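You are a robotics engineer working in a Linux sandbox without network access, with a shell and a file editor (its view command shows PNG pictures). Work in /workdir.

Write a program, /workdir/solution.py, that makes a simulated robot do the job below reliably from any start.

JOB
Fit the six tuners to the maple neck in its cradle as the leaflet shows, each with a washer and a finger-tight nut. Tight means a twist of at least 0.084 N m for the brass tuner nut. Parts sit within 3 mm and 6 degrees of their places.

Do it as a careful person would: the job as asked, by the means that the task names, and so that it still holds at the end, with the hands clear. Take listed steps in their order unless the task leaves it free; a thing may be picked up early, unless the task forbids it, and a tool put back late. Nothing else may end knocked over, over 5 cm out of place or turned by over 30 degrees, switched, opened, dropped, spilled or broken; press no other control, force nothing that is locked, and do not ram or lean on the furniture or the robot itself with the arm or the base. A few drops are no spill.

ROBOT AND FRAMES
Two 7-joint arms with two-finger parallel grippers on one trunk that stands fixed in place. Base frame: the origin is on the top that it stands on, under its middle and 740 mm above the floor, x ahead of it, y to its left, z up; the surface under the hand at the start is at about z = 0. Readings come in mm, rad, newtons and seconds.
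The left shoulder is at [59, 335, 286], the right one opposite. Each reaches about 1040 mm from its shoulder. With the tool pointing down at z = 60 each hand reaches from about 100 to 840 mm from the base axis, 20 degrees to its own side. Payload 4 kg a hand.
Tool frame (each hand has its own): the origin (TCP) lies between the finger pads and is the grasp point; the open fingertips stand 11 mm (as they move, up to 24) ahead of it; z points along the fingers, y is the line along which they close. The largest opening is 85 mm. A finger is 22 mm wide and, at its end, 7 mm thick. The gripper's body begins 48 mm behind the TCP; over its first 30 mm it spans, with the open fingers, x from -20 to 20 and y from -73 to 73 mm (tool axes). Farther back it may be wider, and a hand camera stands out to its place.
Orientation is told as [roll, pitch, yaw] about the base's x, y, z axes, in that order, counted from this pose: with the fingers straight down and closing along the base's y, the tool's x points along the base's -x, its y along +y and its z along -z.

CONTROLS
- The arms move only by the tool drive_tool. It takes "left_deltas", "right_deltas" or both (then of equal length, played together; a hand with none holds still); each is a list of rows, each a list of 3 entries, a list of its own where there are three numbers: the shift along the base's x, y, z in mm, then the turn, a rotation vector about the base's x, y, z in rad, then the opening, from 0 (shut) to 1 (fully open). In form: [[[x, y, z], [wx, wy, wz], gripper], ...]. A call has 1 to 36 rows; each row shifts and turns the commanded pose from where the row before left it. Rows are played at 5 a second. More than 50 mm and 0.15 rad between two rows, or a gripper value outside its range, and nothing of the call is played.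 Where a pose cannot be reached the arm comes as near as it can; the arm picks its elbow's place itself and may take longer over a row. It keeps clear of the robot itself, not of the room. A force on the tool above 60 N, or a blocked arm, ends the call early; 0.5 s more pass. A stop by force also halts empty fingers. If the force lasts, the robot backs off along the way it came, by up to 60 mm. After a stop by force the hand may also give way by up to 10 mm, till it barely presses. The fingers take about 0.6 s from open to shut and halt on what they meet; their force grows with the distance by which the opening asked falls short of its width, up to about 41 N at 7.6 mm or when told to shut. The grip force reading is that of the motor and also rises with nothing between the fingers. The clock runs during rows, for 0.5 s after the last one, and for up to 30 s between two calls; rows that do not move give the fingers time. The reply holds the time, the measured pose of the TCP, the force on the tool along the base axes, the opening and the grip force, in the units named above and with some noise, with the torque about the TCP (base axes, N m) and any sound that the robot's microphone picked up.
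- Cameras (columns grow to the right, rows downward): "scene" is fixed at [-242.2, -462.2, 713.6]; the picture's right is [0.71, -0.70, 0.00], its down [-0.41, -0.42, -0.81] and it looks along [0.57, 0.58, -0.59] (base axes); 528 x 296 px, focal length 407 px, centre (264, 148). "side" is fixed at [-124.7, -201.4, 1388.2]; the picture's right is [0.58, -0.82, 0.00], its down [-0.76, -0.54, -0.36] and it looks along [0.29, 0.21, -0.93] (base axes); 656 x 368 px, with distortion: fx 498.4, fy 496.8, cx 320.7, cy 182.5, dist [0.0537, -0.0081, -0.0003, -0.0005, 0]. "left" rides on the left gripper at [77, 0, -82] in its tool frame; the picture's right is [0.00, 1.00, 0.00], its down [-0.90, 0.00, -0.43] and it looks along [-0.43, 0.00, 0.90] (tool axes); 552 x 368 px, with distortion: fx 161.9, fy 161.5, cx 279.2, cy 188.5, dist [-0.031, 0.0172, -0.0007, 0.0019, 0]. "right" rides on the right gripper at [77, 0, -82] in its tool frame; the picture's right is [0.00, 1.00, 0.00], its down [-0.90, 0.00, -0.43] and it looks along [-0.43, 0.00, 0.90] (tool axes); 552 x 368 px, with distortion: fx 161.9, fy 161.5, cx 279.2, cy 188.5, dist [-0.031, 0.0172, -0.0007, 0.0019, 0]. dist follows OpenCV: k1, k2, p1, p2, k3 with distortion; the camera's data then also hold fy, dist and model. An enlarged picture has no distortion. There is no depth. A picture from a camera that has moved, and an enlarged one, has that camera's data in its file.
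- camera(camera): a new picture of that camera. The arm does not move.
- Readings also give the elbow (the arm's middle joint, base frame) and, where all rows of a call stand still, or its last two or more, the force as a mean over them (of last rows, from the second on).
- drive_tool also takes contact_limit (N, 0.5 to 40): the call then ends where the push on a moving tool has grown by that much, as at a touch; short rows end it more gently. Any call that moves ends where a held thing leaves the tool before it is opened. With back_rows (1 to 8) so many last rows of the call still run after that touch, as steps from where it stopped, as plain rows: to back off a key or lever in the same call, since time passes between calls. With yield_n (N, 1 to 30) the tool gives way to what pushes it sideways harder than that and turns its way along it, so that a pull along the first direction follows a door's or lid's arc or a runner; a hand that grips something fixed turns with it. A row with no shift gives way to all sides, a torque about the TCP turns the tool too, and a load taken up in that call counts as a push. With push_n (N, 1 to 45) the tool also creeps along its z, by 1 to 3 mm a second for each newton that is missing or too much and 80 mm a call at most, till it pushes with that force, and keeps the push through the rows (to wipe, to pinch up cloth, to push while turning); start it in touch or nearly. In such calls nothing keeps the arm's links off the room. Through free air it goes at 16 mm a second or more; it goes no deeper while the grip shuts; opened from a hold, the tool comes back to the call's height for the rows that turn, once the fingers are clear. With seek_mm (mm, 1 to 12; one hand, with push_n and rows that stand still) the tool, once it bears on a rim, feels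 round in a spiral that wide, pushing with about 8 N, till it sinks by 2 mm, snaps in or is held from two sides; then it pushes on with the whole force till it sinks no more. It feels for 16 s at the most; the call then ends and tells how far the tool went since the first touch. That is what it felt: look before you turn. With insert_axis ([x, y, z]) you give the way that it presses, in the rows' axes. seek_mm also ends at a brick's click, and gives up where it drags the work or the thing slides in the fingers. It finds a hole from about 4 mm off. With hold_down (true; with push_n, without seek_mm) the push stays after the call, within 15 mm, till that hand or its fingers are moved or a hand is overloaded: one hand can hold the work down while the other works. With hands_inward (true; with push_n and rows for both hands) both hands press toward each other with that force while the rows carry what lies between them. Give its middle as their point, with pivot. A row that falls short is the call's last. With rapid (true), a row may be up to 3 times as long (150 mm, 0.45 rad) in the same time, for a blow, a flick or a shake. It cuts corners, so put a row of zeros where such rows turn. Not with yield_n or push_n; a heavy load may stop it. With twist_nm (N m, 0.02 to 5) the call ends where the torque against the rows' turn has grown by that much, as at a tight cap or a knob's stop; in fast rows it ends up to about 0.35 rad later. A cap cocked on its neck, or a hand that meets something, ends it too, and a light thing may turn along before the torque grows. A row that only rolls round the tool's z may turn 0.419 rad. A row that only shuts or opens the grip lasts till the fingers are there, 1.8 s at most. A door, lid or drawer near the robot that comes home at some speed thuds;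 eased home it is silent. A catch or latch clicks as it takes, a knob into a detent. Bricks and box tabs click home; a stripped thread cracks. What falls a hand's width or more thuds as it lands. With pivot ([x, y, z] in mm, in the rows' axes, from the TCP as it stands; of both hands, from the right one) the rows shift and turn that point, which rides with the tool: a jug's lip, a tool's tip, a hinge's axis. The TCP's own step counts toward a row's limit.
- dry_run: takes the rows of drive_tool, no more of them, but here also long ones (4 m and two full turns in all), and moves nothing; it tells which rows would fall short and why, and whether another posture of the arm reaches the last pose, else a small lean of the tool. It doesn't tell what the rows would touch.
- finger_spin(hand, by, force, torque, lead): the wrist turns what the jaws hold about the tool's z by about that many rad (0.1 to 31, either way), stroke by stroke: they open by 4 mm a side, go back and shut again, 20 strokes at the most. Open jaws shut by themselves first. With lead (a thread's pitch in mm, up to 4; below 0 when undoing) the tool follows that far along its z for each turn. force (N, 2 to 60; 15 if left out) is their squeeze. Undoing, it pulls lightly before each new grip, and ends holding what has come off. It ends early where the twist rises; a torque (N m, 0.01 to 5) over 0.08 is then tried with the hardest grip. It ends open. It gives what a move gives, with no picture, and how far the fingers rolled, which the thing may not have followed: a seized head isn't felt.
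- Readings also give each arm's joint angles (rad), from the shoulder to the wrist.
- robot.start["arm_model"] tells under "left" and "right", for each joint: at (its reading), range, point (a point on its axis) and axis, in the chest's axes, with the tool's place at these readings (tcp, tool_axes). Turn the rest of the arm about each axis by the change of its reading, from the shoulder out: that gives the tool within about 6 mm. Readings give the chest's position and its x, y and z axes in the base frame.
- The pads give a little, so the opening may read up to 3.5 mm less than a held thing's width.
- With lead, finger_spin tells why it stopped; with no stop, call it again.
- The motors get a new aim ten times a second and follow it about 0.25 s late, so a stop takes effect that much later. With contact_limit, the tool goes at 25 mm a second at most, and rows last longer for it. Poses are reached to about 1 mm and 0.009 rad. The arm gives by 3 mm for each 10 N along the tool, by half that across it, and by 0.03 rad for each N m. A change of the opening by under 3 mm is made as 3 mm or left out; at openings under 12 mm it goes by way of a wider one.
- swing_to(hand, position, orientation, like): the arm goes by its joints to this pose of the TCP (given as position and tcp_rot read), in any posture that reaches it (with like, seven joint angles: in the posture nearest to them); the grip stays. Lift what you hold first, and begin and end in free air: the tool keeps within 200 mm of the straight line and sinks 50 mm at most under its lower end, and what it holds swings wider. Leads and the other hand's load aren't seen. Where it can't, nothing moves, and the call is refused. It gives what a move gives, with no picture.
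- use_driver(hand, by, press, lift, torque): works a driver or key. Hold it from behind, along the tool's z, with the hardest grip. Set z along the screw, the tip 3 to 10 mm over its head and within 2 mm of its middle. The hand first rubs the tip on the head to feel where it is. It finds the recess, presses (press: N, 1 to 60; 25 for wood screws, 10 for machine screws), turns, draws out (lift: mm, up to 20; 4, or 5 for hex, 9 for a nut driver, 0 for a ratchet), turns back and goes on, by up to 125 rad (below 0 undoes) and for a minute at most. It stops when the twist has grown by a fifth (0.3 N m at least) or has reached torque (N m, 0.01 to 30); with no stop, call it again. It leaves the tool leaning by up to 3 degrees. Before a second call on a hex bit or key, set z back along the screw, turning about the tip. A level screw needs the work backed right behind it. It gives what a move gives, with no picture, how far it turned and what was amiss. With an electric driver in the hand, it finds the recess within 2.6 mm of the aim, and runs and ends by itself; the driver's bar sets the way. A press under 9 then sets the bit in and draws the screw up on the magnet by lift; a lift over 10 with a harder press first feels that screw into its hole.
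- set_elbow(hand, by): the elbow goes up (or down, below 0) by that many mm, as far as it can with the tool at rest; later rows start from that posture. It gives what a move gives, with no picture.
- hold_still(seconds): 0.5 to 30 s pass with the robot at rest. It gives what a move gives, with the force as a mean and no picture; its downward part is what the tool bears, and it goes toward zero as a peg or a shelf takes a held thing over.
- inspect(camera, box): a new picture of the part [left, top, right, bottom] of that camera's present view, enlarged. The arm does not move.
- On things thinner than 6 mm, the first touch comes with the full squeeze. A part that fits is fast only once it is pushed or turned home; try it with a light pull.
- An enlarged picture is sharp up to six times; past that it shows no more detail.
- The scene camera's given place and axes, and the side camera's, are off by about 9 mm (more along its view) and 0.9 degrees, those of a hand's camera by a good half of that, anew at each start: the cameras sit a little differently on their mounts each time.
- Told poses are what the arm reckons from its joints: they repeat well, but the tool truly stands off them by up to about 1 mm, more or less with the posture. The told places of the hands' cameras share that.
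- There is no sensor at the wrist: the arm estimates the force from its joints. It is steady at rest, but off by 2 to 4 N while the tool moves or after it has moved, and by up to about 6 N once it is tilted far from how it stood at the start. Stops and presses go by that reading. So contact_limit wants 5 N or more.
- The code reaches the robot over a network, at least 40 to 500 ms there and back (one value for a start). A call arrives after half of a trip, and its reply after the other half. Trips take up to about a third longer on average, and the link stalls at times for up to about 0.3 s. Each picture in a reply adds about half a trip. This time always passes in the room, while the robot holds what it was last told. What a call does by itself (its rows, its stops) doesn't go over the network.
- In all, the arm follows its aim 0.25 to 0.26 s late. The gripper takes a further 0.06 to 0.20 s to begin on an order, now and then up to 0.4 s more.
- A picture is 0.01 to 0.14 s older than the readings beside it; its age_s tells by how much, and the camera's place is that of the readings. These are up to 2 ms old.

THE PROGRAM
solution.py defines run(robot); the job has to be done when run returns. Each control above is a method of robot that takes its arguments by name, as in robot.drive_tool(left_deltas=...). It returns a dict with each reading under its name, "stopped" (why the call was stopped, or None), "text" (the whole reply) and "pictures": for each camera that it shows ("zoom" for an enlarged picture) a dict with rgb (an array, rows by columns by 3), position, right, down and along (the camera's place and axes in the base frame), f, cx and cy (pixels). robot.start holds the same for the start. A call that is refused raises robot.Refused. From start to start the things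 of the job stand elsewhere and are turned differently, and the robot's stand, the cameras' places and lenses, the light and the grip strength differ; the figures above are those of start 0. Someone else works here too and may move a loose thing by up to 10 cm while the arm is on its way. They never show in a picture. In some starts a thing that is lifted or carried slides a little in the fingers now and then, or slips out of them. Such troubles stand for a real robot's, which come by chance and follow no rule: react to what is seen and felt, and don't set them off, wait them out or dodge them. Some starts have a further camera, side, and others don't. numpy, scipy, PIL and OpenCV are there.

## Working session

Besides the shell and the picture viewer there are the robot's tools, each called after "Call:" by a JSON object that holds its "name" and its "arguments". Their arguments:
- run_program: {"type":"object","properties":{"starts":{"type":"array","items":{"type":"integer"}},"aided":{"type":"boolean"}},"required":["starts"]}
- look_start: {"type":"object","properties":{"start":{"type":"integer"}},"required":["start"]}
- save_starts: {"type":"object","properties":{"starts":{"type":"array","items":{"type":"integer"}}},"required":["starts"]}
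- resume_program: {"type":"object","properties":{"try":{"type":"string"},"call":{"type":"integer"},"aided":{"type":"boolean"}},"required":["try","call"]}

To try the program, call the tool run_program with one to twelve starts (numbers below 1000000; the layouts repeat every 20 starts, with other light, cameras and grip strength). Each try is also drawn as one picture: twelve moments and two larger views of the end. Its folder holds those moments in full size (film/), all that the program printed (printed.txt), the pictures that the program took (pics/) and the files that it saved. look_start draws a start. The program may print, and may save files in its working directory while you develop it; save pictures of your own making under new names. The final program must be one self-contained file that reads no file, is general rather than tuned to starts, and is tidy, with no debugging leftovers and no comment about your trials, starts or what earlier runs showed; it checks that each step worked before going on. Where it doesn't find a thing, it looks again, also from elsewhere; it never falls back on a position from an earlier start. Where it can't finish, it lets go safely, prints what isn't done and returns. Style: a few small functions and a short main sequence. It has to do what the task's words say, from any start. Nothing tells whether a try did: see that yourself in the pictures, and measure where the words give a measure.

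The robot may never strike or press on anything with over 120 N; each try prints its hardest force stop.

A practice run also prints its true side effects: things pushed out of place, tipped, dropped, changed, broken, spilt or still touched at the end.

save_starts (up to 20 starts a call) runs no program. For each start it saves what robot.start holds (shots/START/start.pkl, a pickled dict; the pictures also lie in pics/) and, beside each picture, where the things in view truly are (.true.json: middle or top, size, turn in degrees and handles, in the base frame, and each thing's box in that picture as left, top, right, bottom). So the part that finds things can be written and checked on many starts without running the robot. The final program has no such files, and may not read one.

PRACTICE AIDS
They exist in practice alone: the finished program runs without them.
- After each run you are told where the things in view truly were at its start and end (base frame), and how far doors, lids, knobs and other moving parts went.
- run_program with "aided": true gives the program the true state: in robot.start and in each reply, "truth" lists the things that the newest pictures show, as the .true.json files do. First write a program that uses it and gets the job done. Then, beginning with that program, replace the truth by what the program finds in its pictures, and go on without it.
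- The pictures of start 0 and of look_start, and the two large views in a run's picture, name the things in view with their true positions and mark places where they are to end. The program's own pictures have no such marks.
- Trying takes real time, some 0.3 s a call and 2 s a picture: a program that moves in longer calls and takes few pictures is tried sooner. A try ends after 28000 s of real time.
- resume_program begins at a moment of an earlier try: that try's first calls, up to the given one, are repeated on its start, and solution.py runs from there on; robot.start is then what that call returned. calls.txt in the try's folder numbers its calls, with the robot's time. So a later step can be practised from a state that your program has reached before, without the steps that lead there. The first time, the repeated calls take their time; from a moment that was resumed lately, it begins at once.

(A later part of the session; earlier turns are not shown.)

```bash
cd /workdir && cat src/i_rings.py src/j_strays.py | cut -c1-220
```

```text
# ---------------------------------------------------------------- washers and nuts

TILTS = np.array([0, 4, -4, 8, -8, 12, -12, 16, -16, 21, -21]) * DEG
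# Heights are those of the top face. A ring is let go at release above the headstock and slides on to
# seat, or as much as play above that; hover above release, it is well clear of the post.
Kind = namedtuple('Kind', 'name shape size thickness peg seat release hover play least grips')
WASHERS = Kind('washer', washer_shape, size=16, thickness=1.6, peg=-21, seat=1.6, release=5.4, hover=29, play=2,
               least=.3, grips=[tool((0, 0, -4.5), heading, tilt, 16) for heading in HEADINGS[::4] for tilt in TILTS])
NUTS = Kind('nut', nut_shape, size=13, thickness=6, peg=21, seat=7.6, release=14, hover=26, play=11,
            least=.36, grips=[tool((0, 0, -5.5), heading, tilt, 13) for heading in HEADINGS[::4] for tilt in TILTS])
JUTTING = WASHERS._replace(  # a washer that juts over a corner, with its x pointing inward
    hover=20, grips=[pose(.8, 0, -1.6, 0, tilt * DEG) @ tool((-11, 0, -4.4), heading, 0, 16)
                     for tilt in range(0, 37, 6) for heading in (np.pi, 0)])
IN_FINGERS = np.array([2, 1, .3, .03, .01, .003])
ON_POST = np.array([.5, .5, 1, .2, 0, 0])


def pegs(bench, kind):
    return [bench.rack @ pose(kind.peg, y, kind.thickness - WASHERS.thickness) for y in range(-100, 101, 40)]


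def foot_of(neck, hole):
    """The place where a post leaves the headstock."""
    return pose(*place(neck, (*hole, 0)))


def all_round(frames):
    return [frame @ pose(yaw=heading) for frame in frames for heading in HEADINGS]


def shift_of(view, shape, frame):
    """How far off its known pose a picture shows a thing; not at all if it does not show it."""
    seen = find(view, shape, [frame], 4)
    print('   neck %.2f' % seen.score, six(inv(frame) @ seen.pose)[:3])  #D
    return (seen.pose - frame)[:3, 3] * (seen.score > .25)


def sight_on_post(arm, kind, hole):
    """A look at the washer or nut on a post."""
    view = arm.view(place(arm.bench.neck, (*hole, 8)), 90)
    foot = moved(foot_of(arm.bench.neck, hole), shift_of(view, posts_shape, arm.bench.neck))
    heights, turns = ((0, 2.5, 5, 7.5), (0, 20, 40)) if kind is NUTS else ((0, 4, 8), (0,))
    seen = max((fit([view], kind.shape, foot @ pose(0, 0, kind.seat + z, turn * DEG), ON_POST, 1)
                for z in heights for turn in turns), key=score_of)
    print('   %s on post %.2f' % (kind.name, seen.score), six(inv(foot @ pose(z=kind.seat)) @ seen.pose)[:4])  #D
    return seen, seen.pose[2, 3] - foot[2, 3] - kind.seat


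def take_ring(arm, kind, ring, grip):
    """Picks a washer or a nut up; gives its pose in the hand."""
    arm.bench.tried.append(ring @ grip)
    arm.opening = kind.size + 11
    arm.bench.use(arm).travel(moved(ring @ grip, UP * 22))
    seen = find(arm.view(ring[:3, 3], 70), kind.shape, [ring], 9, ON_MAT)
    print('   pick %.2f' % seen.score, six(inv(ring) @ seen.pose)[:4])  #D
    if seen.score < .3:
        raise Trouble(f'a {kind.name} is not where it was')
    goal = seen.pose @ grip
    arm.move(moved(goal, UP * 12))
    arm.feel(goal)
    arm.grip(0)
    while kind is JUTTING and 16.3 < arm.width < 22 and norm((goal - arm.aim)[:3, 3]) < 3:  # they met the corner
        print('   corner', arm.width)  #D
        back = moved(arm.aim, (15.2 - arm.width) / 2 * ring[:3, 0])
        arm.grip(kind.size + 8)
        arm.move(back)
        arm.grip(0)
    held = inv(arm.pose) @ seen.pose
    print('   width', arm.width, six(inv(grip) @ inv(held))[:3])  #D
    if abs(arm.width - kind.size) > 3.5:
        raise Trouble(f'the fingers missed a {kind.name}')
    return held


def put_ring(arm, kind, held, goal, landmark):
    """Lowers a held washer or nut to goal and lets go. The landmark (shape, pose) is for taking aim."""
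    arm.travel(moved(goal @ inv(held), UP * kind.hover))
    for nudge in NUDGES[:5]:
        view = arm.view(place(goal, (0, 0, 15)), 110)
        seen = find(view, kind.shape, [arm.pose @ held], 6, IN_FINGERS)
        print('   in hand %.2f' % seen.score, six(inv(arm.pose @ held) @ seen.pose)[:3])  #D
        if seen.score < .4:
            raise Trouble(f'a {kind.name} has slid in the fingers')
        held = inv(arm.pose) @ seen.pose
        aim = moved(goal, shift_of(view, *landmark)) @ pose(*nudge) @ inv(held)
        arm.move(moved(aim, UP * (kind.hover - 10)))
        short = arm.feel(aim)
        print('   short %.1f' % short)  #D
        if short < 4.5:
            arm.grip(kind.size + 8)
            arm.rise(25)
            return
        arm.move(moved(aim, UP * kind.hover))
    raise Trouble(f'a {kind.name} does not go over its post')


def plan_ring(bench, kind, ring, grips, goals):
    chosen = plan(bench, ring, grips, all_round(goals))
    if not chosen:
        bench.tried.clear()
        raise Trouble(f'a {kind.name} is out of reach')
    print(kind.name, chosen[0].side, tsix(chosen[1])[3:5], six(chosen[2])[:4], bench.robot.n, bench.readings['t'])  #D
    return chosen


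def fit_ring(bench, kind, ring, grips, hole):
    arm, grip, goal = plan_ring(bench, kind, ring, grips, [foot_of(bench.neck, hole) @ pose(z=kind.release)])
    put_ring(arm, kind, take_ring(arm, kind, ring, grip), goal, (posts_shape, bench.neck))
    if not is_on_post(arm, kind, hole):
        raise Trouble(f'a {kind.name} is not to be seen on its post')


def is_on_post(arm, kind, hole):
    seen, gap = sight_on_post(arm, kind, hole)
    return seen.score > kind.least and gap < kind.play


def look_at_post(bench, hole):
    """Brings the left hand's camera to where it has a clear view of a post."""
    arm, foot = bench.left, foot_of(bench.neck, hole)
    stands = [foot @ tool((0, 0, 30), heading, tilt) for tilt in TILTS for heading in HEADINGS]
    stand = cheapest(stands, lambda stand: abs(tilt_of(stand)) + .1 * np.cos(arm.polar(stand)[3]), arm.may_reach)
    if stand is None:
        raise Trouble('a post cannot be looked at')
    arm.opening = 40
    bench.use(arm).travel(stand)
    return arm


def sight_rack(bench, kind):
    """Finds the rack afresh; gives the pegs that carry a washer, or a nut, and those that do not."""
    bench.rack = find_again(bench, 'rack', board_shape, [bench.rack], 330)
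    view, full, empty = bench.left.view(bench.rack[:3, 3], 280), [], []
    for peg in pegs(bench, kind):
        seen = find(view, kind.shape, turned(peg, (0, 20, -20)), 3, ON_MAT)
        print('   peg %.2f' % seen.score, six(inv(peg) @ seen.pose)[:2])  #D
        (full if seen.score > .5 else empty).append(peg)
    return full, empty


def fit_spares(bench, kind, bare, near):
    """Takes what is on the pegs to the bare posts, and strikes those off. If a part is missing, it comes first."""
    spares, empty = sight_rack(bench, kind)
    rings = [(kind.grips, peg) for peg in spares]
    if len(spares) < len(bare):
        rings = [make_ready(bench, kind, find_stray(bench, kind, near, spares), empty)]
    for (grips, ring), hole in list(zip(rings, bare)):
        fit_ring(bench, kind, ring, grips, hole)
        bare.remove(hole)


def fit_rings(bench, kind):
    """Brings a washer, or a nut, onto each post."""
    bare, near = list(HOLES), bench.neck[:3, 3]
    for _ in range(14):
        if not succeeds(fit_spares, bench, kind, bare, near):
            near = bench.latest.aim[:3, 3]
            bare = [hole for hole in HOLES if not is_on_post(look_at_post(bench, hole), kind, hole)]
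        if not bare:
            return
    raise Trouble(f'a {kind.name} cannot be brought onto its post')


def fit_washers(bench):
    fit_rings(bench, WASHERS)


def fit_nuts(bench):
    fit_rings(bench, NUTS)


# ---------------------------------------------------------------- dropped washers and nuts
# A flat washer is too thin to be pinched, so it is first dragged till it juts over a corner of
# the top that it lies on. A top is given by its corners, counterclockwise.

Corner = namedtuple('Corner', 'pose spread')  # x points inward, and each edge is spread off x by that angle
ANY_HEIGHT = np.array([2, 2, 6, .1, 0, 0])
SLIDING = np.array([2, 2, 0, .02, 0, 0])
LOW_GRIPS = [pose(yaw=heading) @ tool((-6 * np.sign(tilt), 0, 11 * abs(np.sin(tilt)) - 5.2), 0, tilt, NUTS.size)
             for heading in HEADINGS[::4] for tilt in TILTS]  # for a nut on a flat top
FINGERS = np.array([(x, y, z) for x in (-11, -4, 4, 11) for y in (-6.7, 0, 6.7) for z in (23.7, 14, 4)]
                   + list(itertools.product((-9, 0, 9), (-14, 14), (4, -10))))  # points on the shut fingers
HOOKS = [pose(0, 0, 0, heading, 14 * DEG, roll * DEG) @ tool((-9.5, 5 * np.sign(roll), 0), 0, 0, 0)
         for heading in HEADINGS for roll in (14, -14, 25, -25)]  # a corner of the shut fingers is at the origin
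HOOK_CLEAR = 74.  # with that corner so high, the fingers can open over everything


def find_stray(bench, kind, near, spares):
    """Looks for a washer or a nut that is not where it should be; a nut that stands is pushed over."""
    known = spares + [foot_of(bench.neck, hole) for hole in HOLES] + ([] if kind is NUTS else pegs(bench, NUTS))
    rests = [(kind.shape, z, 60, ANY_HEIGHT) for z in (4, 19, 42)] + [(standing_nut_shape, 13, 180, ON_MAT)] * (kind is NUTS)

    def is_new(seen):
        in_the_open = seen.shape is kind.shape or bench.gaps([seen.pose[:3, 3] - UP * 8])[0] > 5
        return in_the_open and all(apart(seen.pose, ring) > 9 for ring in known)

    def spot(views, point, reach):
        found = []
        for shape, z, span, spread in rests:
            level = pose(*point[:2], z)
            matches = search(views[0], [(shape, guess) for guess in turned(level, range(0, span, 10))], level, reach, 20)
            found += [fit(views, shape, match.pose, spread) for match in list(filter(is_new, matches))[:6]]
        return distinct(filter(is_new, found), .57, 12)

    for _ in range(4):
        stray = hunt(bench, near, spot, 90)
        if stray.shape is kind.shape:
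            return stray.pose
        tip_over(bench, stray.pose)
        near = stray.pose[:3, 3]
    raise Trouble('a nut stays on its edge')


def tip_over(bench, nut):
    """Pushes a standing nut over with the shut fingers, toward where there is more room."""
    start = max((side @ pose(-19) for side in turned(nut, (0, 180))),
                key=lambda start: bench.gaps(place(start, [(-10, 0, 0), (40, 0, 0)])).min())
    pushes = [tool((0, 0, -4), heading, tilt, 0) for heading in HEADINGS[::6] for tilt in TILTS]
    chosen = plan(bench, start, pushes, [start @ pose(17)])
    if not chosen:
        raise Trouble('a nut is out of reach')
    arm, push, goal = chosen
    print('tip over', six(nut), arm.side, tsix(push)[3:5])  #D
    bench.use(arm).grip(0)
    arm.travel(moved(start @ push, UP * 25))
    if arm.feel(start @ push) < 2:
        arm.feel(goal @ push)
    arm.rise(40)


def rectangle(frame, low, high):
    return place(frame, [(x[0], y[1], high[2]) for x, y in ((low, low), (high, low), (high, high), (low, high))])


def inward_normals(top):
    along = np.roll(top, -1, 0) - top
    return np.cross(UP, along / norm(along, axis=1, keepdims=True))


def depth_in(top, points):
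    """How far points lie inside a top's outline."""
    return (points @ inward_normals(top).T - (top * inward_normals(top)).sum(1)).min(-1)


def top_under(bench, point):
    """The top of the neck or of the board that a thing at point lies on, or None."""
    tops = [place(bench.neck, [(x, y, 0) for x, y in HEAD]), rectangle(bench.neck, *NECK[1]),
            rectangle(bench.rack, *RACK[0]), rectangle(bench.nest, *CRADLE[0])]
    return next((top for top in tops if depth_in(top, point) > -1 and top[0, 2] < point[2] + 7), None)


def find_table(bench):
    """The table's top, as far as it belongs to this job; it is found by its near left corner."""
    guess, shape = pose(-120, bench.nest[1, 3] + 435, 0, -45 * DEG), corner_shape(45 * DEG, (2, 80))
    bench.left.opening = FULL
    for heading in LOOKS:
        view = look(bench.left, place(guess, (40, 0, 0)), 200, 330, heading)
        seen = find(view, shape, turned(guess, range(-4, 5, 2)), 90, SLIDING)
        print('   table %.2f' % seen.score, six(seen.pose))  #D
        if seen.score > .3:
            return rectangle(seen.pose @ pose(yaw=45 * DEG), (0, -3000, 0), (800, 0, 0))
    raise Trouble('the corner of the table is not to be seen')


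def corners_of(bench, top, goals):
    """The corners of a top from which a jutting washer can be taken to one of the goals."""
    normals, corners = inward_normals(top), []
    for point, before, after in zip(top, np.roll(normals, 1, 0), normals):
        x, y, _ = before + after
        corner = Corner(pose(*point, np.arctan2(y, x)), np.arccos(-before @ after) / 2)
        room = bench.gaps(place(corner.pose, [(-4, -15, 0), (-4, 15, 0)]), point[2] + 2).min()
        if corner.spread < 1 and room > 11.5 and any(
                arm.may_reach(corner.pose @ pose(6) @ grip) and any(arm.may_reach(goal @ grip) for goal in goals)
                for arm in bench.arms for grip in JUTTING.grips):
            corners.append(corner)
    return corners


def route_to_corner(bench, top, start, corners):
    """Points along a roomy way over a top, from start to just short of one of the corners; and that corner."""
    stops = np.array([start] + [corner.pose[:3, 3] for corner in corners])[:, :2]
    ticks = [np.arange(low - 260, high + 260, 4) for low, high in zip(stops.min(0), stops.max(0))]
    grid = np.array(list(itertools.product(*ticks, start[2:])))
    cells = KDTree(grid[depth_in(top, grid) > 9])
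    room = np.minimum(bench.gaps(cells.data + UP, start[2] + 2), depth_in(top, cells.data) + 6)
    toll = 1 + (30 / np.maximum(room - 5, .5)) ** 2
    graph = cells.sparse_distance_matrix(cells, 9.5, output_type='coo_matrix')
    graph.data *= toll[graph.row] + toll[graph.col]
    ends = cells.query([place(corner.pose, (14, 0, 0)) for corner in corners])[1]
    _, onward, _ = dijkstra(graph, indices=ends, min_only=True, return_predecessors=True)
    route = [cells.query(start)[1]]
    while onward[route[-1]] >= 0:
        route.append(onward[route[-1]])
    return np.array([start, *cells.data[route[1:]]]), corners[list(ends).index(route[-1])]


def hook_for(bench, route, hooks):
    """The arm and the hook that can follow a route the farthest, and that part of the route."""
    options = []
    for hook in hooks:
        points = route[:, None] + place(hook, FINGERS)
        room = bench.gaps(points.reshape(-1, 3), route[0, 2] + 2).reshape(len(route), -1).min(1)
        for arm in bench.arms:
            hitches = (i for i, point in enumerate(route) if room[i] < .5 or not arm.may_reach(moved(hook, point)))
            part = route[:next(hitches, None)]
            if len(part) > 1:
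                drawn = np.diff(part, axis=0)  # a hook holds best toward where it leans
                worth = norm(drawn, axis=1).sum() - drawn.sum(0) @ hook[:3, 2]
                options.append((worth * min(room[:len(part)].min(), 4), arm, hook, part))
    for _, arm, hook, part in sorted(options, key=lambda option: -option[0]):
        if arm.reaches(moved(hook, part[0]), then=[moved(hook, point) for point in part[1:]]):
            print('   hook', arm.side, tsix(hook)[3:], len(part), len(route), part[-1])  #D
            return arm, hook, part
    raise Trouble('a washer is out of reach')


def sight_flat(arm, hook, point):
    """Looks at a flat washer near point from over its hook; gives the picture and where the washer is."""
    arm.bench.use(arm).grip(FULL)
    arm.travel(moved(hook, (*point[:2], HOOK_CLEAR)))
    view = arm.view(point, 100)
    seen = find(view, washer_shape, [pose(*point + UP * WASHERS.thickness)], 12, ON_MAT)
    print('   flat %.2f' % seen.score, seen.pose[:3, 3] - point)  #D
    if seen.score < .3:
        raise Trouble('a washer is not where it was')
    return view, seen.pose[:3, 3] - UP * WASHERS.thickness


def drag(arm, hook, route):
    """Hooks the washer at the start of a route and draws it along; gives where the hook ends."""
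    arm.grip(0)
    arm.drive(straight(arm.aim, moved(hook, route[0] + UP * 18), 6), contact_limit=10)
    touch = arm.feel(moved(hook, route[0] - UP * 4), 8) - 4
    if touch < 2.5:
        stops = [moved(hook, point + UP * (touch - .8)) for point in route]  # any lower, it would draw the rack along
        arm.drive([step for a, b in zip([arm.aim] + stops, stops) for step in straight(a, b, 3)], contact_limit=15)
    end = np.r_[(arm.pose - hook)[:2, 3], route[0, 2]]
    print('   dragged %.1f' % touch, (end - route[-1])[:2], arm.reading('force'))  #D
    arm.drive([moved(arm.aim, UP * 4), moved(arm.aim, UP * 8), moved(hook, (*end[:2], HOOK_CLEAR))])
    return end


def jut_out(bench, point, corner):
    """Draws a washer that is near a corner on, till it juts over on both sides; gives its pose."""
    width = 8 / np.tan(corner.spread)  # this far in, the corner is as wide as the washer
    arm, hook, _ = hook_for(bench, np.array([point, corner.pose[:3, 3]]), HOOKS)
    lag, spare, end = np.zeros(3), 4., None
    for _ in range(7):
        view, point = sight_flat(arm, hook, point)
        seen = find(view, corner_shape(corner.spread, (12, 34), min(point[2], 14.5)), [corner.pose], 5, SLIDING)
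        inside, aside, _ = place(inv(seen.pose), point)
        print('   corner %.2f inside %.1f aside %.1f' % (seen.score, inside, aside), six(inv(corner.pose) @ seen.pose))  #D
        if seen.score < .3:
            raise Trouble('a corner is not where it was')
        if inside < width - .6 and abs(aside) < 1.6:
            return seen.pose @ pose(inside, aside, WASHERS.thickness)
        if end is not None and norm(end - point) < 5.5:
            lag, spare = end - point, max(spare - 3, 0)
        goal = place(seen.pose, (width - 1.8 + spare, 0, 0))
        end = drag(arm, hook, np.array([point, goal]) + lag)
        point = end - lag
    raise Trouble('a washer does not get to a corner')


def bring_to_corner(bench, point, goals):
    """Draws a flat washer, leg by leg, to a corner of the top that it lies on; gives its pose there."""
    hooks = HOOKS
    for _ in range(24):
        top = top_under(bench, point)
        if top is None:
            top = bench.table = find_table(bench) if bench.table is None else bench.table
        point, corners = np.r_[point[:2], top[0, 2]], corners_of(bench, top, goals)
        if not corners:
            break
        route, corner = route_to_corner(bench, top, point, corners)
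        if apart(pose(*point), corner.pose) < 22:
            return jut_out(bench, point, corner)
        arm, hook, route = hook_for(bench, route[:20 if top is bench.table else 8], hooks)
        _, route[0] = sight_flat(arm, hook, point)
        _, point = sight_flat(arm, hook, drag(arm, hook, route))
        stuck = norm(point - route[0]) < 3
        hooks = [other for other in hooks if norm(turn_between(other, hook)) > .3] if stuck else HOOKS
        if depth_in(rectangle(bench.rack, *RACK[0]), point) > -20:
            sight_rack(bench, WASHERS)
    raise Trouble('a washer does not get to a corner')


def put_back(bench, point, empty):
    """Returns a flat washer to one of the empty pegs; gives that peg."""
    washer = bring_to_corner(bench, point, all_round(empty))
    _, empty = sight_rack(bench, WASHERS)
    arm, grip, goal = plan_ring(bench, JUTTING, washer, JUTTING.grips, empty)
    neighbour = min(pegs(bench, NUTS), key=lambda nut: apart(nut, goal))
    put_ring(arm, JUTTING, take_ring(arm, JUTTING, washer, grip), goal, (nut_shape, neighbour))
    return min(empty, key=lambda peg: apart(peg, goal))


def make_ready(bench, kind, ring, empty):
    """Sees to it that a stray washer or nut can be gripped; gives the grips for it, and its pose."""
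    for peg in empty:
        if apart(ring, peg) < 3:
            return kind.grips, moved(ring, (peg - ring)[:3, 3])
    if kind is WASHERS:
        return kind.grips, put_back(bench, ring[:3, 3], empty)
    top = top_under(bench, ring[:3, 3])
    nut = moved(ring, UP * ((0 if top is None else top[0, 2]) + kind.thickness - ring[2, 3]))
    return [grip for grip in LOW_GRIPS if is_clear(bench, nut @ grip, kind.size + 11)], nut
```

Call:
{"name": "run_program", "arguments": {"starts": [0,1,4,6,8,13,10,16], "aided": true}}

```text
start 0: the program ran to its end; ended at 1004 s after 678 calls; force stops 0; side effects: none; picture: runs/047_start0/film.png
truly, at the start (base frame, mm): fretted maple neck middle [415.0, 75.0, 15.0], turned -89.0 degrees; bass side tuner middle [321.0, 302.0, 22.0], turned -135.0 degrees; tuner washer middle [296.0, 123.0, 21.0], turned -93.0 degrees; bass side tuner middle [321.0, 428.0, 22.0], turned -177.0 degrees; tuner washer middle [294.0, 83.0, 21.0], turned -93.0 degrees; bass side tuner middle [175.0, 526.0, 22.0], turned -33.0 degrees; tuner washer middle [292.0, 43.0, 21.0], turned -93.0 degrees; treble side tuner middle [291.0, 615.0, 22.0], turned -121.0 degrees; tuner washer middle [290.0, 3.0, 21.0], turned -93.0 degrees; treble side tuner middle [264.0, 557.0, 22.0], turned -76.0 degrees; tuner washer middle [288.0, -37.0, 21.0], turned -93.0 degrees; treble side tuner middle [129.0, 399.0, 22.0], turned -150.0 degrees; tuner washer middle [286.0, -77.0, 21.0], turned -93.0 degrees; brass tuner nut middle [338.0, 121.0, 23.0], turned -93.0 degrees; brass tuner nut middle [336.0, 81.0, 23.0], turned -93.0 degrees; brass tuner nut middle [334.0, 41.0, 23.0], turned -93.0 degrees
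truly, at the end (base frame, mm): fretted maple neck middle [207.0, 68.0, 40.0], turned -90.0 degrees; bass side tuner middle [247.0, 252.0, 36.0], turned -90.0 degrees; tuner washer middle [290.0, 127.0, 19.0], turned -91.0 degrees; bass side tuner middle [247.0, 294.0, 36.0], turned -90.0 degrees; tuner washer middle [295.0, 84.0, 21.0], turned -88.0 degrees; bass side tuner middle [247.0, 336.0, 36.0], turned -90.0 degrees; tuner washer middle [294.0, 44.0, 21.0], turned -94.0 degrees; treble side tuner middle [168.0, 294.0, 36.0], turned -90.0 degrees; tuner washer middle [291.0, 4.0, 21.0], turned -97.0 degrees; treble side tuner middle [168.0, 336.0, 36.0], turned -90.0 degrees; tuner washer middle [289.0, -36.0, 21.0], turned -93.0 degrees; treble side tuner middle [168.0, 252.0, 36.0], turned -90.0 degrees; tuner washer middle [353.0, 139.0, 13.0], turned 121.0 degrees; brass tuner nut middle [341.0, 121.0, 23.0], turned -93.0 degrees; brass tuner nut middle [337.0, 82.0, 23.0], turned -102.0 degrees; brass tuner nut middle [336.0, 42.0, 23.0], turned -108.0 degrees
Setback: the robot refused a call (row 3 steps farther than a row can; nothing moved).
Setback: the robot refused a call (row 3 steps farther than a row can; nothing moved).
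Traceback (most recent call last): | run | run | succeeds | succeeds | fit_washers | fit_rings | succeeds | Ru
real 546 calls 678 MB 228

start 1: the program ran to its end; ended at 1068 s after 456 calls; force stops 0; side effects: none; picture: runs/047_start1/film.png
truly, at the start (base frame, mm): fretted maple neck middle [419.0, 314.0, 15.0], turned -89.0 degrees; bass side tuner middle [328.0, 489.0, 22.0], turned 105.0 degrees; tuner washer middle [284.0, 368.0, 21.0], turned -91.0 degrees; bass side tuner middle [318.0, 752.0, 22.0], turned 155.0 degrees; tuner washer middle [284.0, 328.0, 21.0], turned -91.0 degrees; bass side tuner middle [41.0, 733.0, 22.0], turned -78.0 degrees; tuner washer middle [284.0, 288.0, 21.0], turned -91.0 degrees; treble side tuner middle [164.0, 876.0, 22.0], turned 53.0 degrees; tuner washer middle [283.0, 248.0, 21.0], turned -91.0 degrees; treble side tuner middle [109.0, 633.0, 22.0], turned 178.0 degrees; tuner washer middle [283.0, 208.0, 21.0], turned -91.0 degrees; treble side tuner middle [338.0, 844.0, 22.0], turned -168.0 degrees; tuner washer middle [283.0, 168.0, 21.0], turned -91.0 degrees; brass tuner nut middle [326.0, 367.0, 23.0], turned -91.0 degrees; brass tuner nut middle [326.0, 327.0, 23.0], turned -91.0 degrees; brass tuner nut middle [326.0, 287.0, 23.0], turned -91.0 degrees
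truly, at the end (base frame, mm): fretted maple neck middle [206.0, 318.0, 40.0], turned -90.0 degrees; bass side tuner middle [246.0, 501.0, 36.0], turned -90.0 degrees; tuner washer middle [284.0, 368.0, 21.0], turned -91.0 degrees; bass side tuner middle [246.0, 543.0, 36.0], turned -90.0 degrees; tuner washer middle [284.0, 328.0, 21.0], turned -91.0 degrees; bass side tuner middle [247.0, 586.0, 36.0], turned -90.0 degrees; tuner washer middle [284.0, 288.0, 21.0], turned -91.0 degrees; treble side tuner middle [168.0, 501.0, 36.0], turned -89.0 degrees; tuner washer middle [283.0, 248.0, 21.0], turned -91.0 degrees; treble side tuner middle [168.0, 543.0, 36.0], turned -90.0 degrees; tuner washer middle [283.0, 208.0, 21.0], turned -91.0 degrees; treble side tuner middle [168.0, 585.0, 36.0], turned -90.0 degrees; tuner washer middle [209.0, 492.0, 40.0], turned 174.0 degrees; brass tuner nut middle [326.0, 367.0, 23.0], turned -91.0 degrees; brass tuner nut middle [326.0, 327.0, 23.0], turned -91.0 degrees; brass tuner nut middle [326.0, 287.0, 23.0], turned -91.0 degrees
Setback: a tuner is not where it was.
Setback: a part is lost.
Traceback (most recent call last): | run | run | succeeds | succeeds | fit_washers | fit_rings | succeeds | Ru
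real 509 calls 456 MB 198

start 4: the program ran to its end; ended at 1989 s after 741 calls; force stops 0; side effects: none; picture: runs/047_start4/film.png
truly, at the start (base frame, mm): fretted maple neck middle [412.0, 358.0, 15.0], turned -90.0 degrees; bass side tuner middle [299.0, 538.0, 22.0], turned 24.0 degrees; tuner washer middle [292.0, 377.0, 21.0], turned -89.0 degrees; bass side tuner middle [362.0, 841.0, 22.0], turned 20.0 degrees; tuner washer middle [292.0, 337.0, 21.0], turned -89.0 degrees; bass side tuner middle [382.0, 762.0, 22.0], turned -104.0 degrees; tuner washer middle [293.0, 297.0, 21.0], turned -89.0 degrees; treble side tuner middle [266.0, 852.0, 22.0], turned -105.0 degrees; tuner washer middle [294.0, 257.0, 21.0], turned -89.0 degrees; treble side tuner middle [22.0, 659.0, 22.0], turned -53.0 degrees; tuner washer middle [294.0, 217.0, 21.0], turned -89.0 degrees; treble side tuner middle [24.0, 750.0, 22.0], turned -20.0 degrees; tuner washer middle [295.0, 177.0, 21.0], turned -89.0 degrees; brass tuner nut middle [334.0, 378.0, 23.0], turned -89.0 degrees; brass tuner nut middle [334.0, 338.0, 23.0], turned -89.0 degrees; brass tuner nut middle [335.0, 298.0, 23.0], turned -89.0 degrees
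truly, at the end (base frame, mm): fretted maple neck middle [206.0, 368.0, 40.0], turned -90.0 degrees; bass side tuner middle [246.0, 551.0, 36.0], turned -90.0 degrees; tuner washer middle [287.0, 380.0, 18.0], turned -108.0 degrees; bass side tuner middle [246.0, 635.0, 36.0], turned -90.0 degrees; tuner washer middle [293.0, 331.0, 21.0], turned -89.0 degrees; bass side tuner middle [246.0, 593.0, 36.0], turned -90.0 degrees; tuner washer middle [294.0, 291.0, 21.0], turned -89.0 degrees; treble side tuner middle [167.0, 635.0, 36.0], turned -90.0 degrees; tuner washer middle [295.0, 251.0, 21.0], turned -89.0 degrees; treble side tuner middle [167.0, 552.0, 36.0], turned -90.0 degrees; tuner washer middle [295.0, 211.0, 21.0], turned -89.0 degrees; treble side tuner middle [167.0, 593.0, 36.0], turned -90.0 degrees; tuner washer middle [286.0, 383.0, 13.0], turned -79.0 degrees; brass tuner nut middle [334.0, 371.0, 23.0], turned -89.0 degrees; brass tuner nut middle [335.0, 332.0, 23.0], turned -89.0 degrees; brass tuner nut middle [336.0, 292.0, 23.0], turned -89.0 degrees
Setback: a washer does not get to a corner.
Setback: a part is lost.
Traceback (most recent call last): | run | run | succeeds | succeeds | fit_washers | fit_rings | succeeds | Ru
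real 795 calls 741 MB 220

start 6: the program ran to its end; ended at 1303 s after 492 calls; force stops 0; side effects: none; picture: runs/047_start6/film.png
truly, at the start (base frame, mm): fretted maple neck middle [465.0, 113.0, 15.0], turned -89.0 degrees; bass side tuner middle [368.0, 307.0, 22.0], turned 76.0 degrees; tuner washer middle [336.0, 174.0, 21.0], turned -88.0 degrees; bass side tuner middle [460.0, 502.0, 22.0], turned -123.0 degrees; tuner washer middle [338.0, 134.0, 21.0], turned -88.0 degrees; bass side tuner middle [555.0, 465.0, 22.0], turned -18.0 degrees; tuner washer middle [339.0, 94.0, 21.0], turned -88.0 degrees; treble side tuner middle [30.0, 481.0, 22.0], turned -47.0 degrees; tuner washer middle [341.0, 54.0, 21.0], turned -88.0 degrees; treble side tuner middle [304.0, 502.0, 22.0], turned 91.0 degrees; tuner washer middle [342.0, 14.0, 21.0], turned -88.0 degrees; treble side tuner middle [122.0, 437.0, 22.0], turned -33.0 degrees; tuner washer middle [344.0, -26.0, 21.0], turned -88.0 degrees; brass tuner nut middle [378.0, 176.0, 23.0], turned -88.0 degrees; brass tuner nut middle [380.0, 136.0, 23.0], turned -88.0 degrees; brass tuner nut middle [381.0, 96.0, 23.0], turned -88.0 degrees
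truly, at the end (base frame, mm): fretted maple neck middle [256.0, 118.0, 40.0], turned -90.0 degrees; bass side tuner middle [296.0, 301.0, 36.0], turned -91.0 degrees; tuner washer middle [336.0, 174.0, 21.0], turned -88.0 degrees; bass side tuner middle [296.0, 343.0, 36.0], turned -90.0 degrees; tuner washer middle [338.0, 134.0, 21.0], turned -88.0 degrees; bass side tuner middle [296.0, 386.0, 36.0], turned -89.0 degrees; tuner washer middle [339.0, 94.0, 21.0], turned -88.0 degrees; treble side tuner middle [218.0, 386.0, 36.0], turned -90.0 degrees; tuner washer middle [341.0, 54.0, 21.0], turned -88.0 degrees; treble side tuner middle [218.0, 344.0, 36.0], turned -90.0 degrees; tuner washer middle [342.0, 14.0, 21.0], turned -88.0 degrees; treble side tuner middle [217.0, 302.0, 36.0], turned -90.0 degrees; tuner washer middle [348.0, 6.0, 19.0], turned -98.0 degrees; brass tuner nut middle [378.0, 176.0, 23.0], turned -88.0 degrees; brass tuner nut middle [380.0, 136.0, 23.0], turned -88.0 degrees; brass tuner nut middle [381.0, 96.0, 23.0], turned -88.0 degrees
Setback: a tuner is not where it was.
Setback: a part is lost.
Traceback (most recent call last): | run | run | succeeds | succeeds | fit_washers | fit_rings | succeeds | Ru
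real 596 calls 492 MB 202

start 8: the program ran to its end; ended at 1230 s after 476 calls; force stops 0; side effects: none; picture: runs/047_start8/film.png
truly, at the start (base frame, mm): fretted maple neck middle [424.0, 68.0, 15.0], turned -90.0 degrees; bass side tuner middle [460.0, 490.0, 22.0], turned 12.0 degrees; tuner washer middle [305.0, 126.0, 21.0], turned -92.0 degrees; bass side tuner middle [188.0, 550.0, 22.0], turned 75.0 degrees; tuner washer middle [304.0, 86.0, 21.0], turned -92.0 degrees; bass side tuner middle [273.0, 521.0, 22.0], turned 19.0 degrees; tuner washer middle [303.0, 46.0, 21.0], turned -92.0 degrees; treble side tuner middle [326.0, 271.0, 22.0], turned -42.0 degrees; tuner washer middle [301.0, 6.0, 21.0], turned -92.0 degrees; treble side tuner middle [104.0, 197.0, 22.0], turned -146.0 degrees; tuner washer middle [300.0, -34.0, 21.0], turned -92.0 degrees; treble side tuner middle [229.0, 439.0, 22.0], turned -47.0 degrees; tuner washer middle [299.0, -74.0, 21.0], turned -92.0 degrees; brass tuner nut middle [347.0, 125.0, 23.0], turned -92.0 degrees; brass tuner nut middle [346.0, 85.0, 23.0], turned -92.0 degrees; brass tuner nut middle [345.0, 45.0, 23.0], turned -92.0 degrees
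truly, at the end (base frame, mm): fretted maple neck middle [205.0, 69.0, 40.0], turned -90.0 degrees; bass side tuner middle [246.0, 336.0, 36.0], turned -90.0 degrees; tuner washer middle [305.0, 126.0, 21.0], turned -92.0 degrees; bass side tuner middle [246.0, 294.0, 36.0], turned -90.0 degrees; tuner washer middle [304.0, 86.0, 21.0], turned -92.0 degrees; bass side tuner middle [246.0, 252.0, 36.0], turned -90.0 degrees; tuner washer middle [303.0, 46.0, 21.0], turned -92.0 degrees; treble side tuner middle [167.0, 252.0, 36.0], turned -90.0 degrees; tuner washer middle [301.0, 6.0, 21.0], turned -92.0 degrees; treble side tuner middle [167.0, 294.0, 36.0], turned -90.0 degrees; tuner washer middle [300.0, -34.0, 21.0], turned -92.0 degrees; treble side tuner middle [167.0, 336.0, 36.0], turned -90.0 degrees; tuner washer middle [304.0, -72.0, 19.0], turned -79.0 degrees; brass tuner nut middle [347.0, 125.0, 23.0], turned -92.0 degrees; brass tuner nut middle [346.0, 85.0, 23.0], turned -92.0 degrees; brass tuner nut middle [345.0, 45.0, 23.0], turned -92.0 degrees
Setback: a tuner is not where it was.
Setback: a part is lost.
Traceback (most recent call last): | run | run | succeeds | succeeds | fit_washers | fit_rings | succeeds | Ru
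real 553 calls 476 MB 181

start 13: the program ran to its end; ended at 1315 s after 794 calls; force stops 0; side effects: none; picture: runs/047_start13/film.png
truly, at the start (base frame, mm): fretted maple neck middle [370.0, 331.0, 15.0], turned -91.0 degrees; bass side tuner middle [441.0, 753.0, 22.0], turned 49.0 degrees; tuner washer middle [243.0, 400.0, 21.0], turned -89.0 degrees; bass side tuner middle [116.0, 914.0, 22.0], turned 64.0 degrees; tuner washer middle [244.0, 360.0, 21.0], turned -89.0 degrees; bass side tuner middle [278.0, 908.0, 22.0], turned 157.0 degrees; tuner washer middle [245.0, 320.0, 21.0], turned -89.0 degrees; treble side tuner middle [4.0, 731.0, 22.0], turned 143.0 degrees; tuner washer middle [246.0, 280.0, 21.0], turned -89.0 degrees; treble side tuner middle [270.0, 630.0, 22.0], turned -72.0 degrees; tuner washer middle [247.0, 240.0, 21.0], turned -89.0 degrees; treble side tuner middle [256.0, 696.0, 22.0], turned 172.0 degrees; tuner washer middle [248.0, 200.0, 21.0], turned -89.0 degrees; brass tuner nut middle [285.0, 401.0, 23.0], turned -89.0 degrees; brass tuner nut middle [286.0, 361.0, 23.0], turned -89.0 degrees; brass tuner nut middle [287.0, 321.0, 23.0], turned -89.0 degrees
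truly, at the end (base frame, mm): fretted maple neck middle [156.0, 369.0, 40.0], turned -90.0 degrees; bass side tuner middle [196.0, 594.0, 36.0], turned -90.0 degrees; tuner washer middle [243.0, 400.0, 21.0], turned -89.0 degrees; bass side tuner middle [196.0, 552.0, 36.0], turned -90.0 degrees; tuner washer middle [244.0, 360.0, 21.0], turned -89.0 degrees; bass side tuner middle [196.0, 636.0, 36.0], turned -90.0 degrees; tuner washer middle [245.0, 320.0, 21.0], turned -89.0 degrees; treble side tuner middle [117.0, 636.0, 36.0], turned -90.0 degrees; tuner washer middle [246.0, 280.0, 21.0], turned -89.0 degrees; treble side tuner middle [117.0, 552.0, 36.0], turned -90.0 degrees; tuner washer middle [247.0, 240.0, 21.0], turned -89.0 degrees; treble side tuner middle [117.0, 594.0, 36.0], turned -90.0 degrees; tuner washer middle [-164.0, 1017.0, 1.0], turned -20.0 degrees; brass tuner nut middle [285.0, 401.0, 23.0], turned -89.0 degrees; brass tuner nut middle [286.0, 361.0, 23.0], turned -89.0 degrees; brass tuner nut middle [287.0, 321.0, 23.0], turned -89.0 degrees
Setback: the robot refused a call (row 3 steps farther than a row can; nothing moved).
Setback: a part is lost.
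Traceback (most recent call last): | run | run | succeeds | succeeds | fit_washers | fit_rings | succeeds | Ru
real 671 calls 794 MB 259

start 10: the program ran to its end; ended at 1896 s after 608 calls; force stops 0; side effects: none; picture: runs/047_start10/film.png
truly, at the start (base frame, mm): fretted maple neck middle [370.0, 343.0, 15.0], turned -88.0 degrees; bass side tuner middle [281.0, 560.0, 22.0], turned 178.0 degrees; tuner washer middle [240.0, 473.0, 21.0], turned -91.0 degrees; bass side tuner middle [53.0, 893.0, 22.0], turned -139.0 degrees; tuner washer middle [240.0, 433.0, 21.0], turned -91.0 degrees; bass side tuner middle [9.0, 503.0, 22.0], turned 147.0 degrees; tuner washer middle [239.0, 393.0, 21.0], turned -91.0 degrees; treble side tuner middle [199.0, 763.0, 22.0], turned -113.0 degrees; tuner washer middle [239.0, 353.0, 21.0], turned -91.0 degrees; treble side tuner middle [26.0, 801.0, 22.0], turned 68.0 degrees; tuner washer middle [238.0, 313.0, 21.0], turned -91.0 degrees; treble side tuner middle [282.0, 873.0, 22.0], turned 11.0 degrees; tuner washer middle [238.0, 273.0, 21.0], turned -91.0 degrees; brass tuner nut middle [282.0, 472.0, 23.0], turned -91.0 degrees; brass tuner nut middle [282.0, 432.0, 23.0], turned -91.0 degrees; brass tuner nut middle [281.0, 392.0, 23.0], turned -91.0 degrees
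truly, at the end (base frame, mm): fretted maple neck middle [158.0, 368.0, 40.0], turned -90.0 degrees; bass side tuner middle [196.0, 551.0, 36.0], turned -90.0 degrees; tuner washer middle [240.0, 473.0, 21.0], turned -91.0 degrees; bass side tuner middle [197.0, 635.0, 36.0], turned -90.0 degrees; tuner washer middle [240.0, 433.0, 21.0], turned -91.0 degrees; bass side tuner middle [196.0, 593.0, 36.0], turned -90.0 degrees; tuner washer middle [239.0, 393.0, 21.0], turned -91.0 degrees; treble side tuner middle [118.0, 593.0, 36.0], turned -90.0 degrees; tuner washer middle [238.0, 353.0, 21.0], turned -91.0 degrees; treble side tuner middle [118.0, 636.0, 36.0], turned -90.0 degrees; tuner washer middle [238.0, 313.0, 21.0], turned -91.0 degrees; treble side tuner middle [118.0, 552.0, 36.0], turned -90.0 degrees; tuner washer middle [248.0, 349.0, 19.0], turned -101.0 degrees; brass tuner nut middle [282.0, 472.0, 23.0], turned -91.0 degrees; brass tuner nut middle [282.0, 432.0, 23.0], turned -91.0 degrees; brass tuner nut middle [281.0, 392.0, 23.0], turned -91.0 degrees
Setback: a part is lost.
Traceback (most recent call last): | run | run | succeeds | succeeds | fit_washers | fit_rings | succeeds | Ru
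real 778 calls 608 MB 208

start 16: the program ran to its end; ended at 1261 s after 751 calls; force stops 0; side effects: none; picture: runs/047_start16/film.png
truly, at the start (base frame, mm): fretted maple neck middle [369.0, 312.0, 15.0], turned -90.0 degrees; bass side tuner middle [-19.0, 678.0, 22.0], turned 162.0 degrees; tuner washer middle [252.0, 460.0, 21.0], turned -92.0 degrees; bass side tuner middle [8.0, 598.0, 22.0], turned 57.0 degrees; tuner washer middle [250.0, 420.0, 21.0], turned -92.0 degrees; bass side tuner middle [207.0, 819.0, 22.0], turned -26.0 degrees; tuner washer middle [248.0, 380.0, 21.0], turned -92.0 degrees; treble side tuner middle [272.0, 555.0, 22.0], turned -42.0 degrees; tuner washer middle [247.0, 340.0, 21.0], turned -92.0 degrees; treble side tuner middle [131.0, 773.0, 22.0], turned 60.0 degrees; tuner washer middle [245.0, 300.0, 21.0], turned -92.0 degrees; treble side tuner middle [129.0, 917.0, 22.0], turned 148.0 degrees; tuner washer middle [243.0, 260.0, 21.0], turned -92.0 degrees; brass tuner nut middle [294.0, 458.0, 23.0], turned -92.0 degrees; brass tuner nut middle [292.0, 418.0, 23.0], turned -92.0 degrees; brass tuner nut middle [290.0, 378.0, 23.0], turned -92.0 degrees
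truly, at the end (base frame, mm): fretted maple neck middle [156.0, 367.0, 40.0], turned -90.0 degrees; bass side tuner middle [196.0, 593.0, 36.0], turned -90.0 degrees; tuner washer middle [251.0, 472.0, 21.0], turned -94.0 degrees; bass side tuner middle [196.0, 551.0, 36.0], turned -90.0 degrees; tuner washer middle [249.0, 432.0, 21.0], turned -94.0 degrees; bass side tuner middle [196.0, 635.0, 36.0], turned -90.0 degrees; tuner washer middle [246.0, 392.0, 21.0], turned -94.0 degrees; treble side tuner middle [117.0, 593.0, 36.0], turned -90.0 degrees; tuner washer middle [243.0, 352.0, 21.0], turned -94.0 degrees; treble side tuner middle [118.0, 635.0, 36.0], turned -91.0 degrees; tuner washer middle [240.0, 313.0, 21.0], turned -94.0 degrees; treble side tuner middle [117.0, 551.0, 36.0], turned -90.0 degrees; tuner washer middle [231.0, 257.0, 13.0], turned -110.0 degrees; brass tuner nut middle [293.0, 469.0, 23.0], turned -94.0 degrees; brass tuner nut middle [290.0, 429.0, 23.0], turned -94.0 degrees; brass tuner nut middle [288.0, 390.0, 23.0], turned -94.0 degrees
Setback: the robot refused a call (row 3 steps farther than a row can; nothing moved).
Setback: the robot refused a call (row 3 steps farther than a row can; nothing moved).
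Traceback (most recent call last): | run | run | succeeds | succeeds | fit_washers | fit_rings | succeeds | Ru
real 627 calls 751 MB 227
```

```bash
cd /workdir; cat dev/brief.sh; for s in 0 16; do echo == $s; grep -n -A60 "dropped on\|^washer" runs/047_start$s/log.txt | head -90 | cut -c1-170; done
```

```text
grep -v '^#\|^    \[\|   neck 0\|on post 0\.[012]\|^saved\|stroke' runs/$1/log.txt | sed 's/  */ /g; s/\(\.[0-9][0-9]\)[0-9]*/\1/g; s/ 0\. 0\. 0\. \]/]/g; s/^UNWIND.*/ UNW/' | awk '/^ /{printf "%s |", $0; next} {print ""; printf "%s", $0}' | cut -c1-${2:-900}
== 0
66:washer right [180.  -0.] [185.09 256.14  45.43   0.  ] 215 425.7
67-   pick 0.77 [-0.72 -0.59  0.   -0.04]
68-   width 15.9 [ 0.   -0.3   0.24]
69:Setback: dropped on purpose at [  67. -253.   92.].
70-# 222 441.0
71-   neck 0.54 [ 0.58 -0.8  -0.36]
72-   washer on post 0.15 [-0.09  0.11  4.42 -0.3 ]
73-   neck 0.56 [ 0.68 -1.06 -0.79]
74-   washer on post 0.21 [ 0.04 -0.64 -0.98  0.01]
75-   neck 0.63 [ 0.77 -0.98 -0.45]
76-   washer on post 0.14 [-0.09 -0.1   4.22  1.24]
77-   neck 0.69 [ 0.96 -0.49 -0.41]
78-   washer on post 0.20 [ 0.21 -0.39 -0.98 -0.17]
79-   neck 0.70 [ 1.16 -0.63 -0.34]
80-   washer on post 0.14 [-0.14  0.11  0.44 -0.04]
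81-   neck 0.63 [ 0.7  -0.66 -0.94]
82-   washer on post 0.19 [ 0.26 -0.04 -0.85  0.05]
83-   again 0.90 0.90 [312.04  21.11  21.6   -2.85   0.     0.  ]
84-   peg 0.24 [-0.66  1.5 ]
85-   peg 0.88 [-0.08  0.06]
86-   peg 0.85 [-0.06  0.28]
87-   peg 0.89 [-0.16  0.29]
88-   peg 0.92 [-0.02  0.36]
89-   peg 0.92 [-0.1   0.37]
90-saved lost253 call 254
91-   hunt 0.83 [275.02  26.53  16.73  20.38   0.     0.  ] 0.77 [275.01  26.53  14.82  10.46   0.     0.  ]
92-stray [  68. -269.] [275.01  26.53  14.82] [([275.0, 27.0, 13.0], 180)]
93-   hook left [  0.  14. -14.] 8 8 [312.38  26.41  11.6 ]
94-   flat 0.86 [-0.44  0.55  1.6 ]
95-   dragged 0.8 [ 1.08 -1.  ] [-1.4, -2.6, 5.1]
96-#275 drive_tool REFUSED row 3 steps farther than a row can; nothing moved
97-Setback: the robot refused a call (row 3 steps farther than a row can; nothing moved).
98-# 275 518.9
99-   neck 0.55 [ 0.54 -0.72 -0.34]
100-   washer on post 0.16 [-0.17  0.03  4.47 -1.66]
101-   neck 0.53 [ 0.49 -1.09 -0.49]
102-   washer on post 0.17 [ 0.09 -0.32 -0.75 -0.12]
103-   neck 0.64 [ 0.66 -0.77 -0.6 ]
104-   washer on post 0.15 [ 0.02 -0.32  3.92  0.94]
105-   neck 0.67 [ 0.75 -0.74 -0.53]
106-   washer on post 0.18 [ 0.24 -0.32 -0.98 -0.16]
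107-   neck 0.71 [ 1.02 -0.6  -0.63]
108-   washer on post 0.15 [ 0.12 -0.04  3.43  0.57]
109-   neck 0.61 [ 0.69 -0.9  -0.94]
110-   washer on post 0.19 [ 0.32 -0.09 -1.05  0.28]
111-   again 0.93 0.89 [312.06  21.48  21.6   -2.87   0.     0.  ]
112-   peg 0.26 [0.   2.16]
113-   peg 0.87 [-0.19  0.02]
114-   peg 0.83 [ 0.38 -0.25]
115-   peg 0.90 [-0.04  0.25]
116-   peg 0.93 [-0.1  0.2]
117-   peg 0.92 [-0.17  0.29]
118-saved lost301 call 302
119-   hunt 0.90 [314.13  28.42  17.11  29.93   0.     0.  ] 0.69 [313.83  28.85  14.05  10.79   0.     0.  ]
120-stray [ 107. -267.] [313.83  28.85  14.05] [([314.0, 29.0, 13.0], 180)]
121-   hook left [120.  14.  14.] 8 8 [312.34  66.76  11.6 ]
122-   flat 0.84 [-0.64  0.35  1.6 ]
123-   dragged 1.1 [-0.29  0.6 ] [-1.3, -3.1, 3.7]
124-#322 drive_tool REFUSED row 3 steps farther than a row can; nothing moved
125-Setback: the robot refused a call (row 3 steps farther than a row can; nothing moved).
126-# 322 577.1
127-   neck 0.58 [ 0.52 -1.05 -0.82]
128-   washer on post 0.16 [ 0.35 -0.13  6.7   0.35]
129-   neck 0.52 [ 0.83 -1.09 -0.79]
== 16
68:washer left [180. -12.] [134.97 555.13  45.45   0.  ] 196 337.1
69-   pick 0.75 [-0.72 -0.44  0.   -0.71]
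70-   width 16.0 [ 0.25  0.18 -0.03]
71:Setback: dropped on purpose at [  91. -335.   92.].
72-# 203 347.8
73-   neck 0.55 [0.04 0.37 0.18]
74-   washer on post 0.17 [ 0.07  0.24 -0.7   0.55]
75-   neck 0.49 [0.31 0.2  0.26]
76-   washer on post 0.17 [-0.03 -0.51  4.8  -1.83]
77-   neck 0.64 [-0.18 -0.03 -0.18]
78-   washer on post 0.16 [-0.05 -0.51  4.93 -1.32]
79-   neck 0.69 [ 0.04  0.01 -0.65]
80-   washer on post 0.20 [ 0.5   0.12 -0.71 -0.14]
81-   neck 0.69 [-0.19 -0.38 -0.7 ]
82-   washer on post 0.19 [ 0.32 -0.56  4.78  0.46]
83-   neck 0.49 [-0.05  0.36 -0.44]
84-   washer on post 0.20 [ 0.34  0.25 -0.78  0.05]
85-   again 0.92 0.90 [269.44 358.34  21.6   -2.6    0.     0.  ]
86-   peg 0.33 [-0.01  2.13]
87-   peg 0.86 [-0.21 -0.25]
88-   peg 0.85 [-0.16 -0.08]
89-   peg 0.89 [-0.18  0.04]
90-   peg 0.89 [-0.19  0.25]
91-   peg 0.92 [-0.13  0.23]
92-saved lost229 call 230
93-   hunt 0.65 [245.51 247.4   28.81  29.64   0.     0.  ] 0.81 [244.54 242.07  14.9   10.44   0.     0.  ]
94-stray [  88. -353.] [244.54 242.07  14.9 ] [([245.0, 242.0, 13.0], 0)]
95-   hook right [105.  14.  14.] 2 2 [226.31 235.17  11.6 ]
96-   flat 0.85 [-0.25  0.74  1.6 ]
97-   corner 0.77 inside 18.8 aside -7.6 [-0.31  1.21  0.   -0.18  0.    0.  ]
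98-   dragged 0.8 [0.46 0.8 ] [2.1, -0.8, 2.8]
99-#255 drive_tool REFUSED row 3 steps farther than a row can; nothing moved
100-Setback: the robot refused a call (row 3 steps farther than a row can; nothing moved).
101-# 255 423.4
102-   neck 0.53 [-0.05  0.25  0.12]
103-   washer on post 0.16 [-0.01  0.28 -0.72 -0.29]
104-   neck 0.52 [-0.04  0.1   0.13]
105-   washer on post 0.19 [ 0.34  0.27 -0.9  -0.08]
106-   neck 0.63 [-0.08  0.12 -0.58]
107-   washer on post 0.19 [-0.09 -0.48  5.19 -0.68]
108-   neck 0.69 [ 0.13 -0.09 -0.7 ]
109-   washer on post 0.16 [ 0.02 -0.61  5.03 -0.99]
110-   neck 0.67 [-0.24 -0.45 -0.81]
111-   washer on post 0.19 [ 0.47  0.25 -0.9   0.37]
112-   neck 0.50 [ 0.14  0.27 -0.34]
113-   washer on post 0.17 [ 0.17 -0.63  5.17 -1.33]
114-   again 0.91 0.90 [268.35 359.73  21.6   -2.67   0.     0.  ]
115-   peg 0.30 [-1.38 -1.19]
116-   peg 0.91 [-0.07 -0.34]
117-   peg 0.88 [-0.06 -0.16]
118-   peg 0.86 [-0.12  0.01]
119-   peg 0.87 [-0.06  0.27]
120-   peg 0.88 [-0.14  0.5 ]
121-saved lost284 call 285
122-UNWIND [-1.758, -0.457, -2.042, 2.314, -0.646, 0.721, -1.119]
123-#293 drive_tool {'left_deltas': 8} t 486.1 ('l', [206.9, 601.2, 254.2], [-0.005, 0.007, -1.763], 'F', [-0.6, 1.0, 0.7], 'T', [-0.07, -0.35, 0.03], 'w', 84.8, 0.0) ['l
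124-    [-2.649, -0.197, -1.173, 1.812, -0.311, 1.255, 0.204] 0.48809781167614175
125-    [-2.267, 0.002, -0.812, 1.679, -0.215, 1.281, 0.141] 0.388911862668764
126-    [-1.773, 0.197, -0.337, 1.539, -0.12, 1.318, 0.084] 0.3904383086992188
127-    [-1.377, 0.401, 0.031, 1.4, -0.017, 1.349, 0.014] 0.41153434934152594
128-   hunt 0.89 [237.26 244.62  16.66  20.06   0.     0.  ] 0.79 [237.02 244.31  15.65  39.28   0.     0.  ]
129-stray [  81. -351.] [237.02 244.31  15.65] [([237.0, 244.0, 13.0], 0)]
130-   hook right [ 45.  14. -14.] 2 2 [225.06 236.61  11.6 ]
131-   flat 0.59 [-0.16 -0.09  1.6 ]
```

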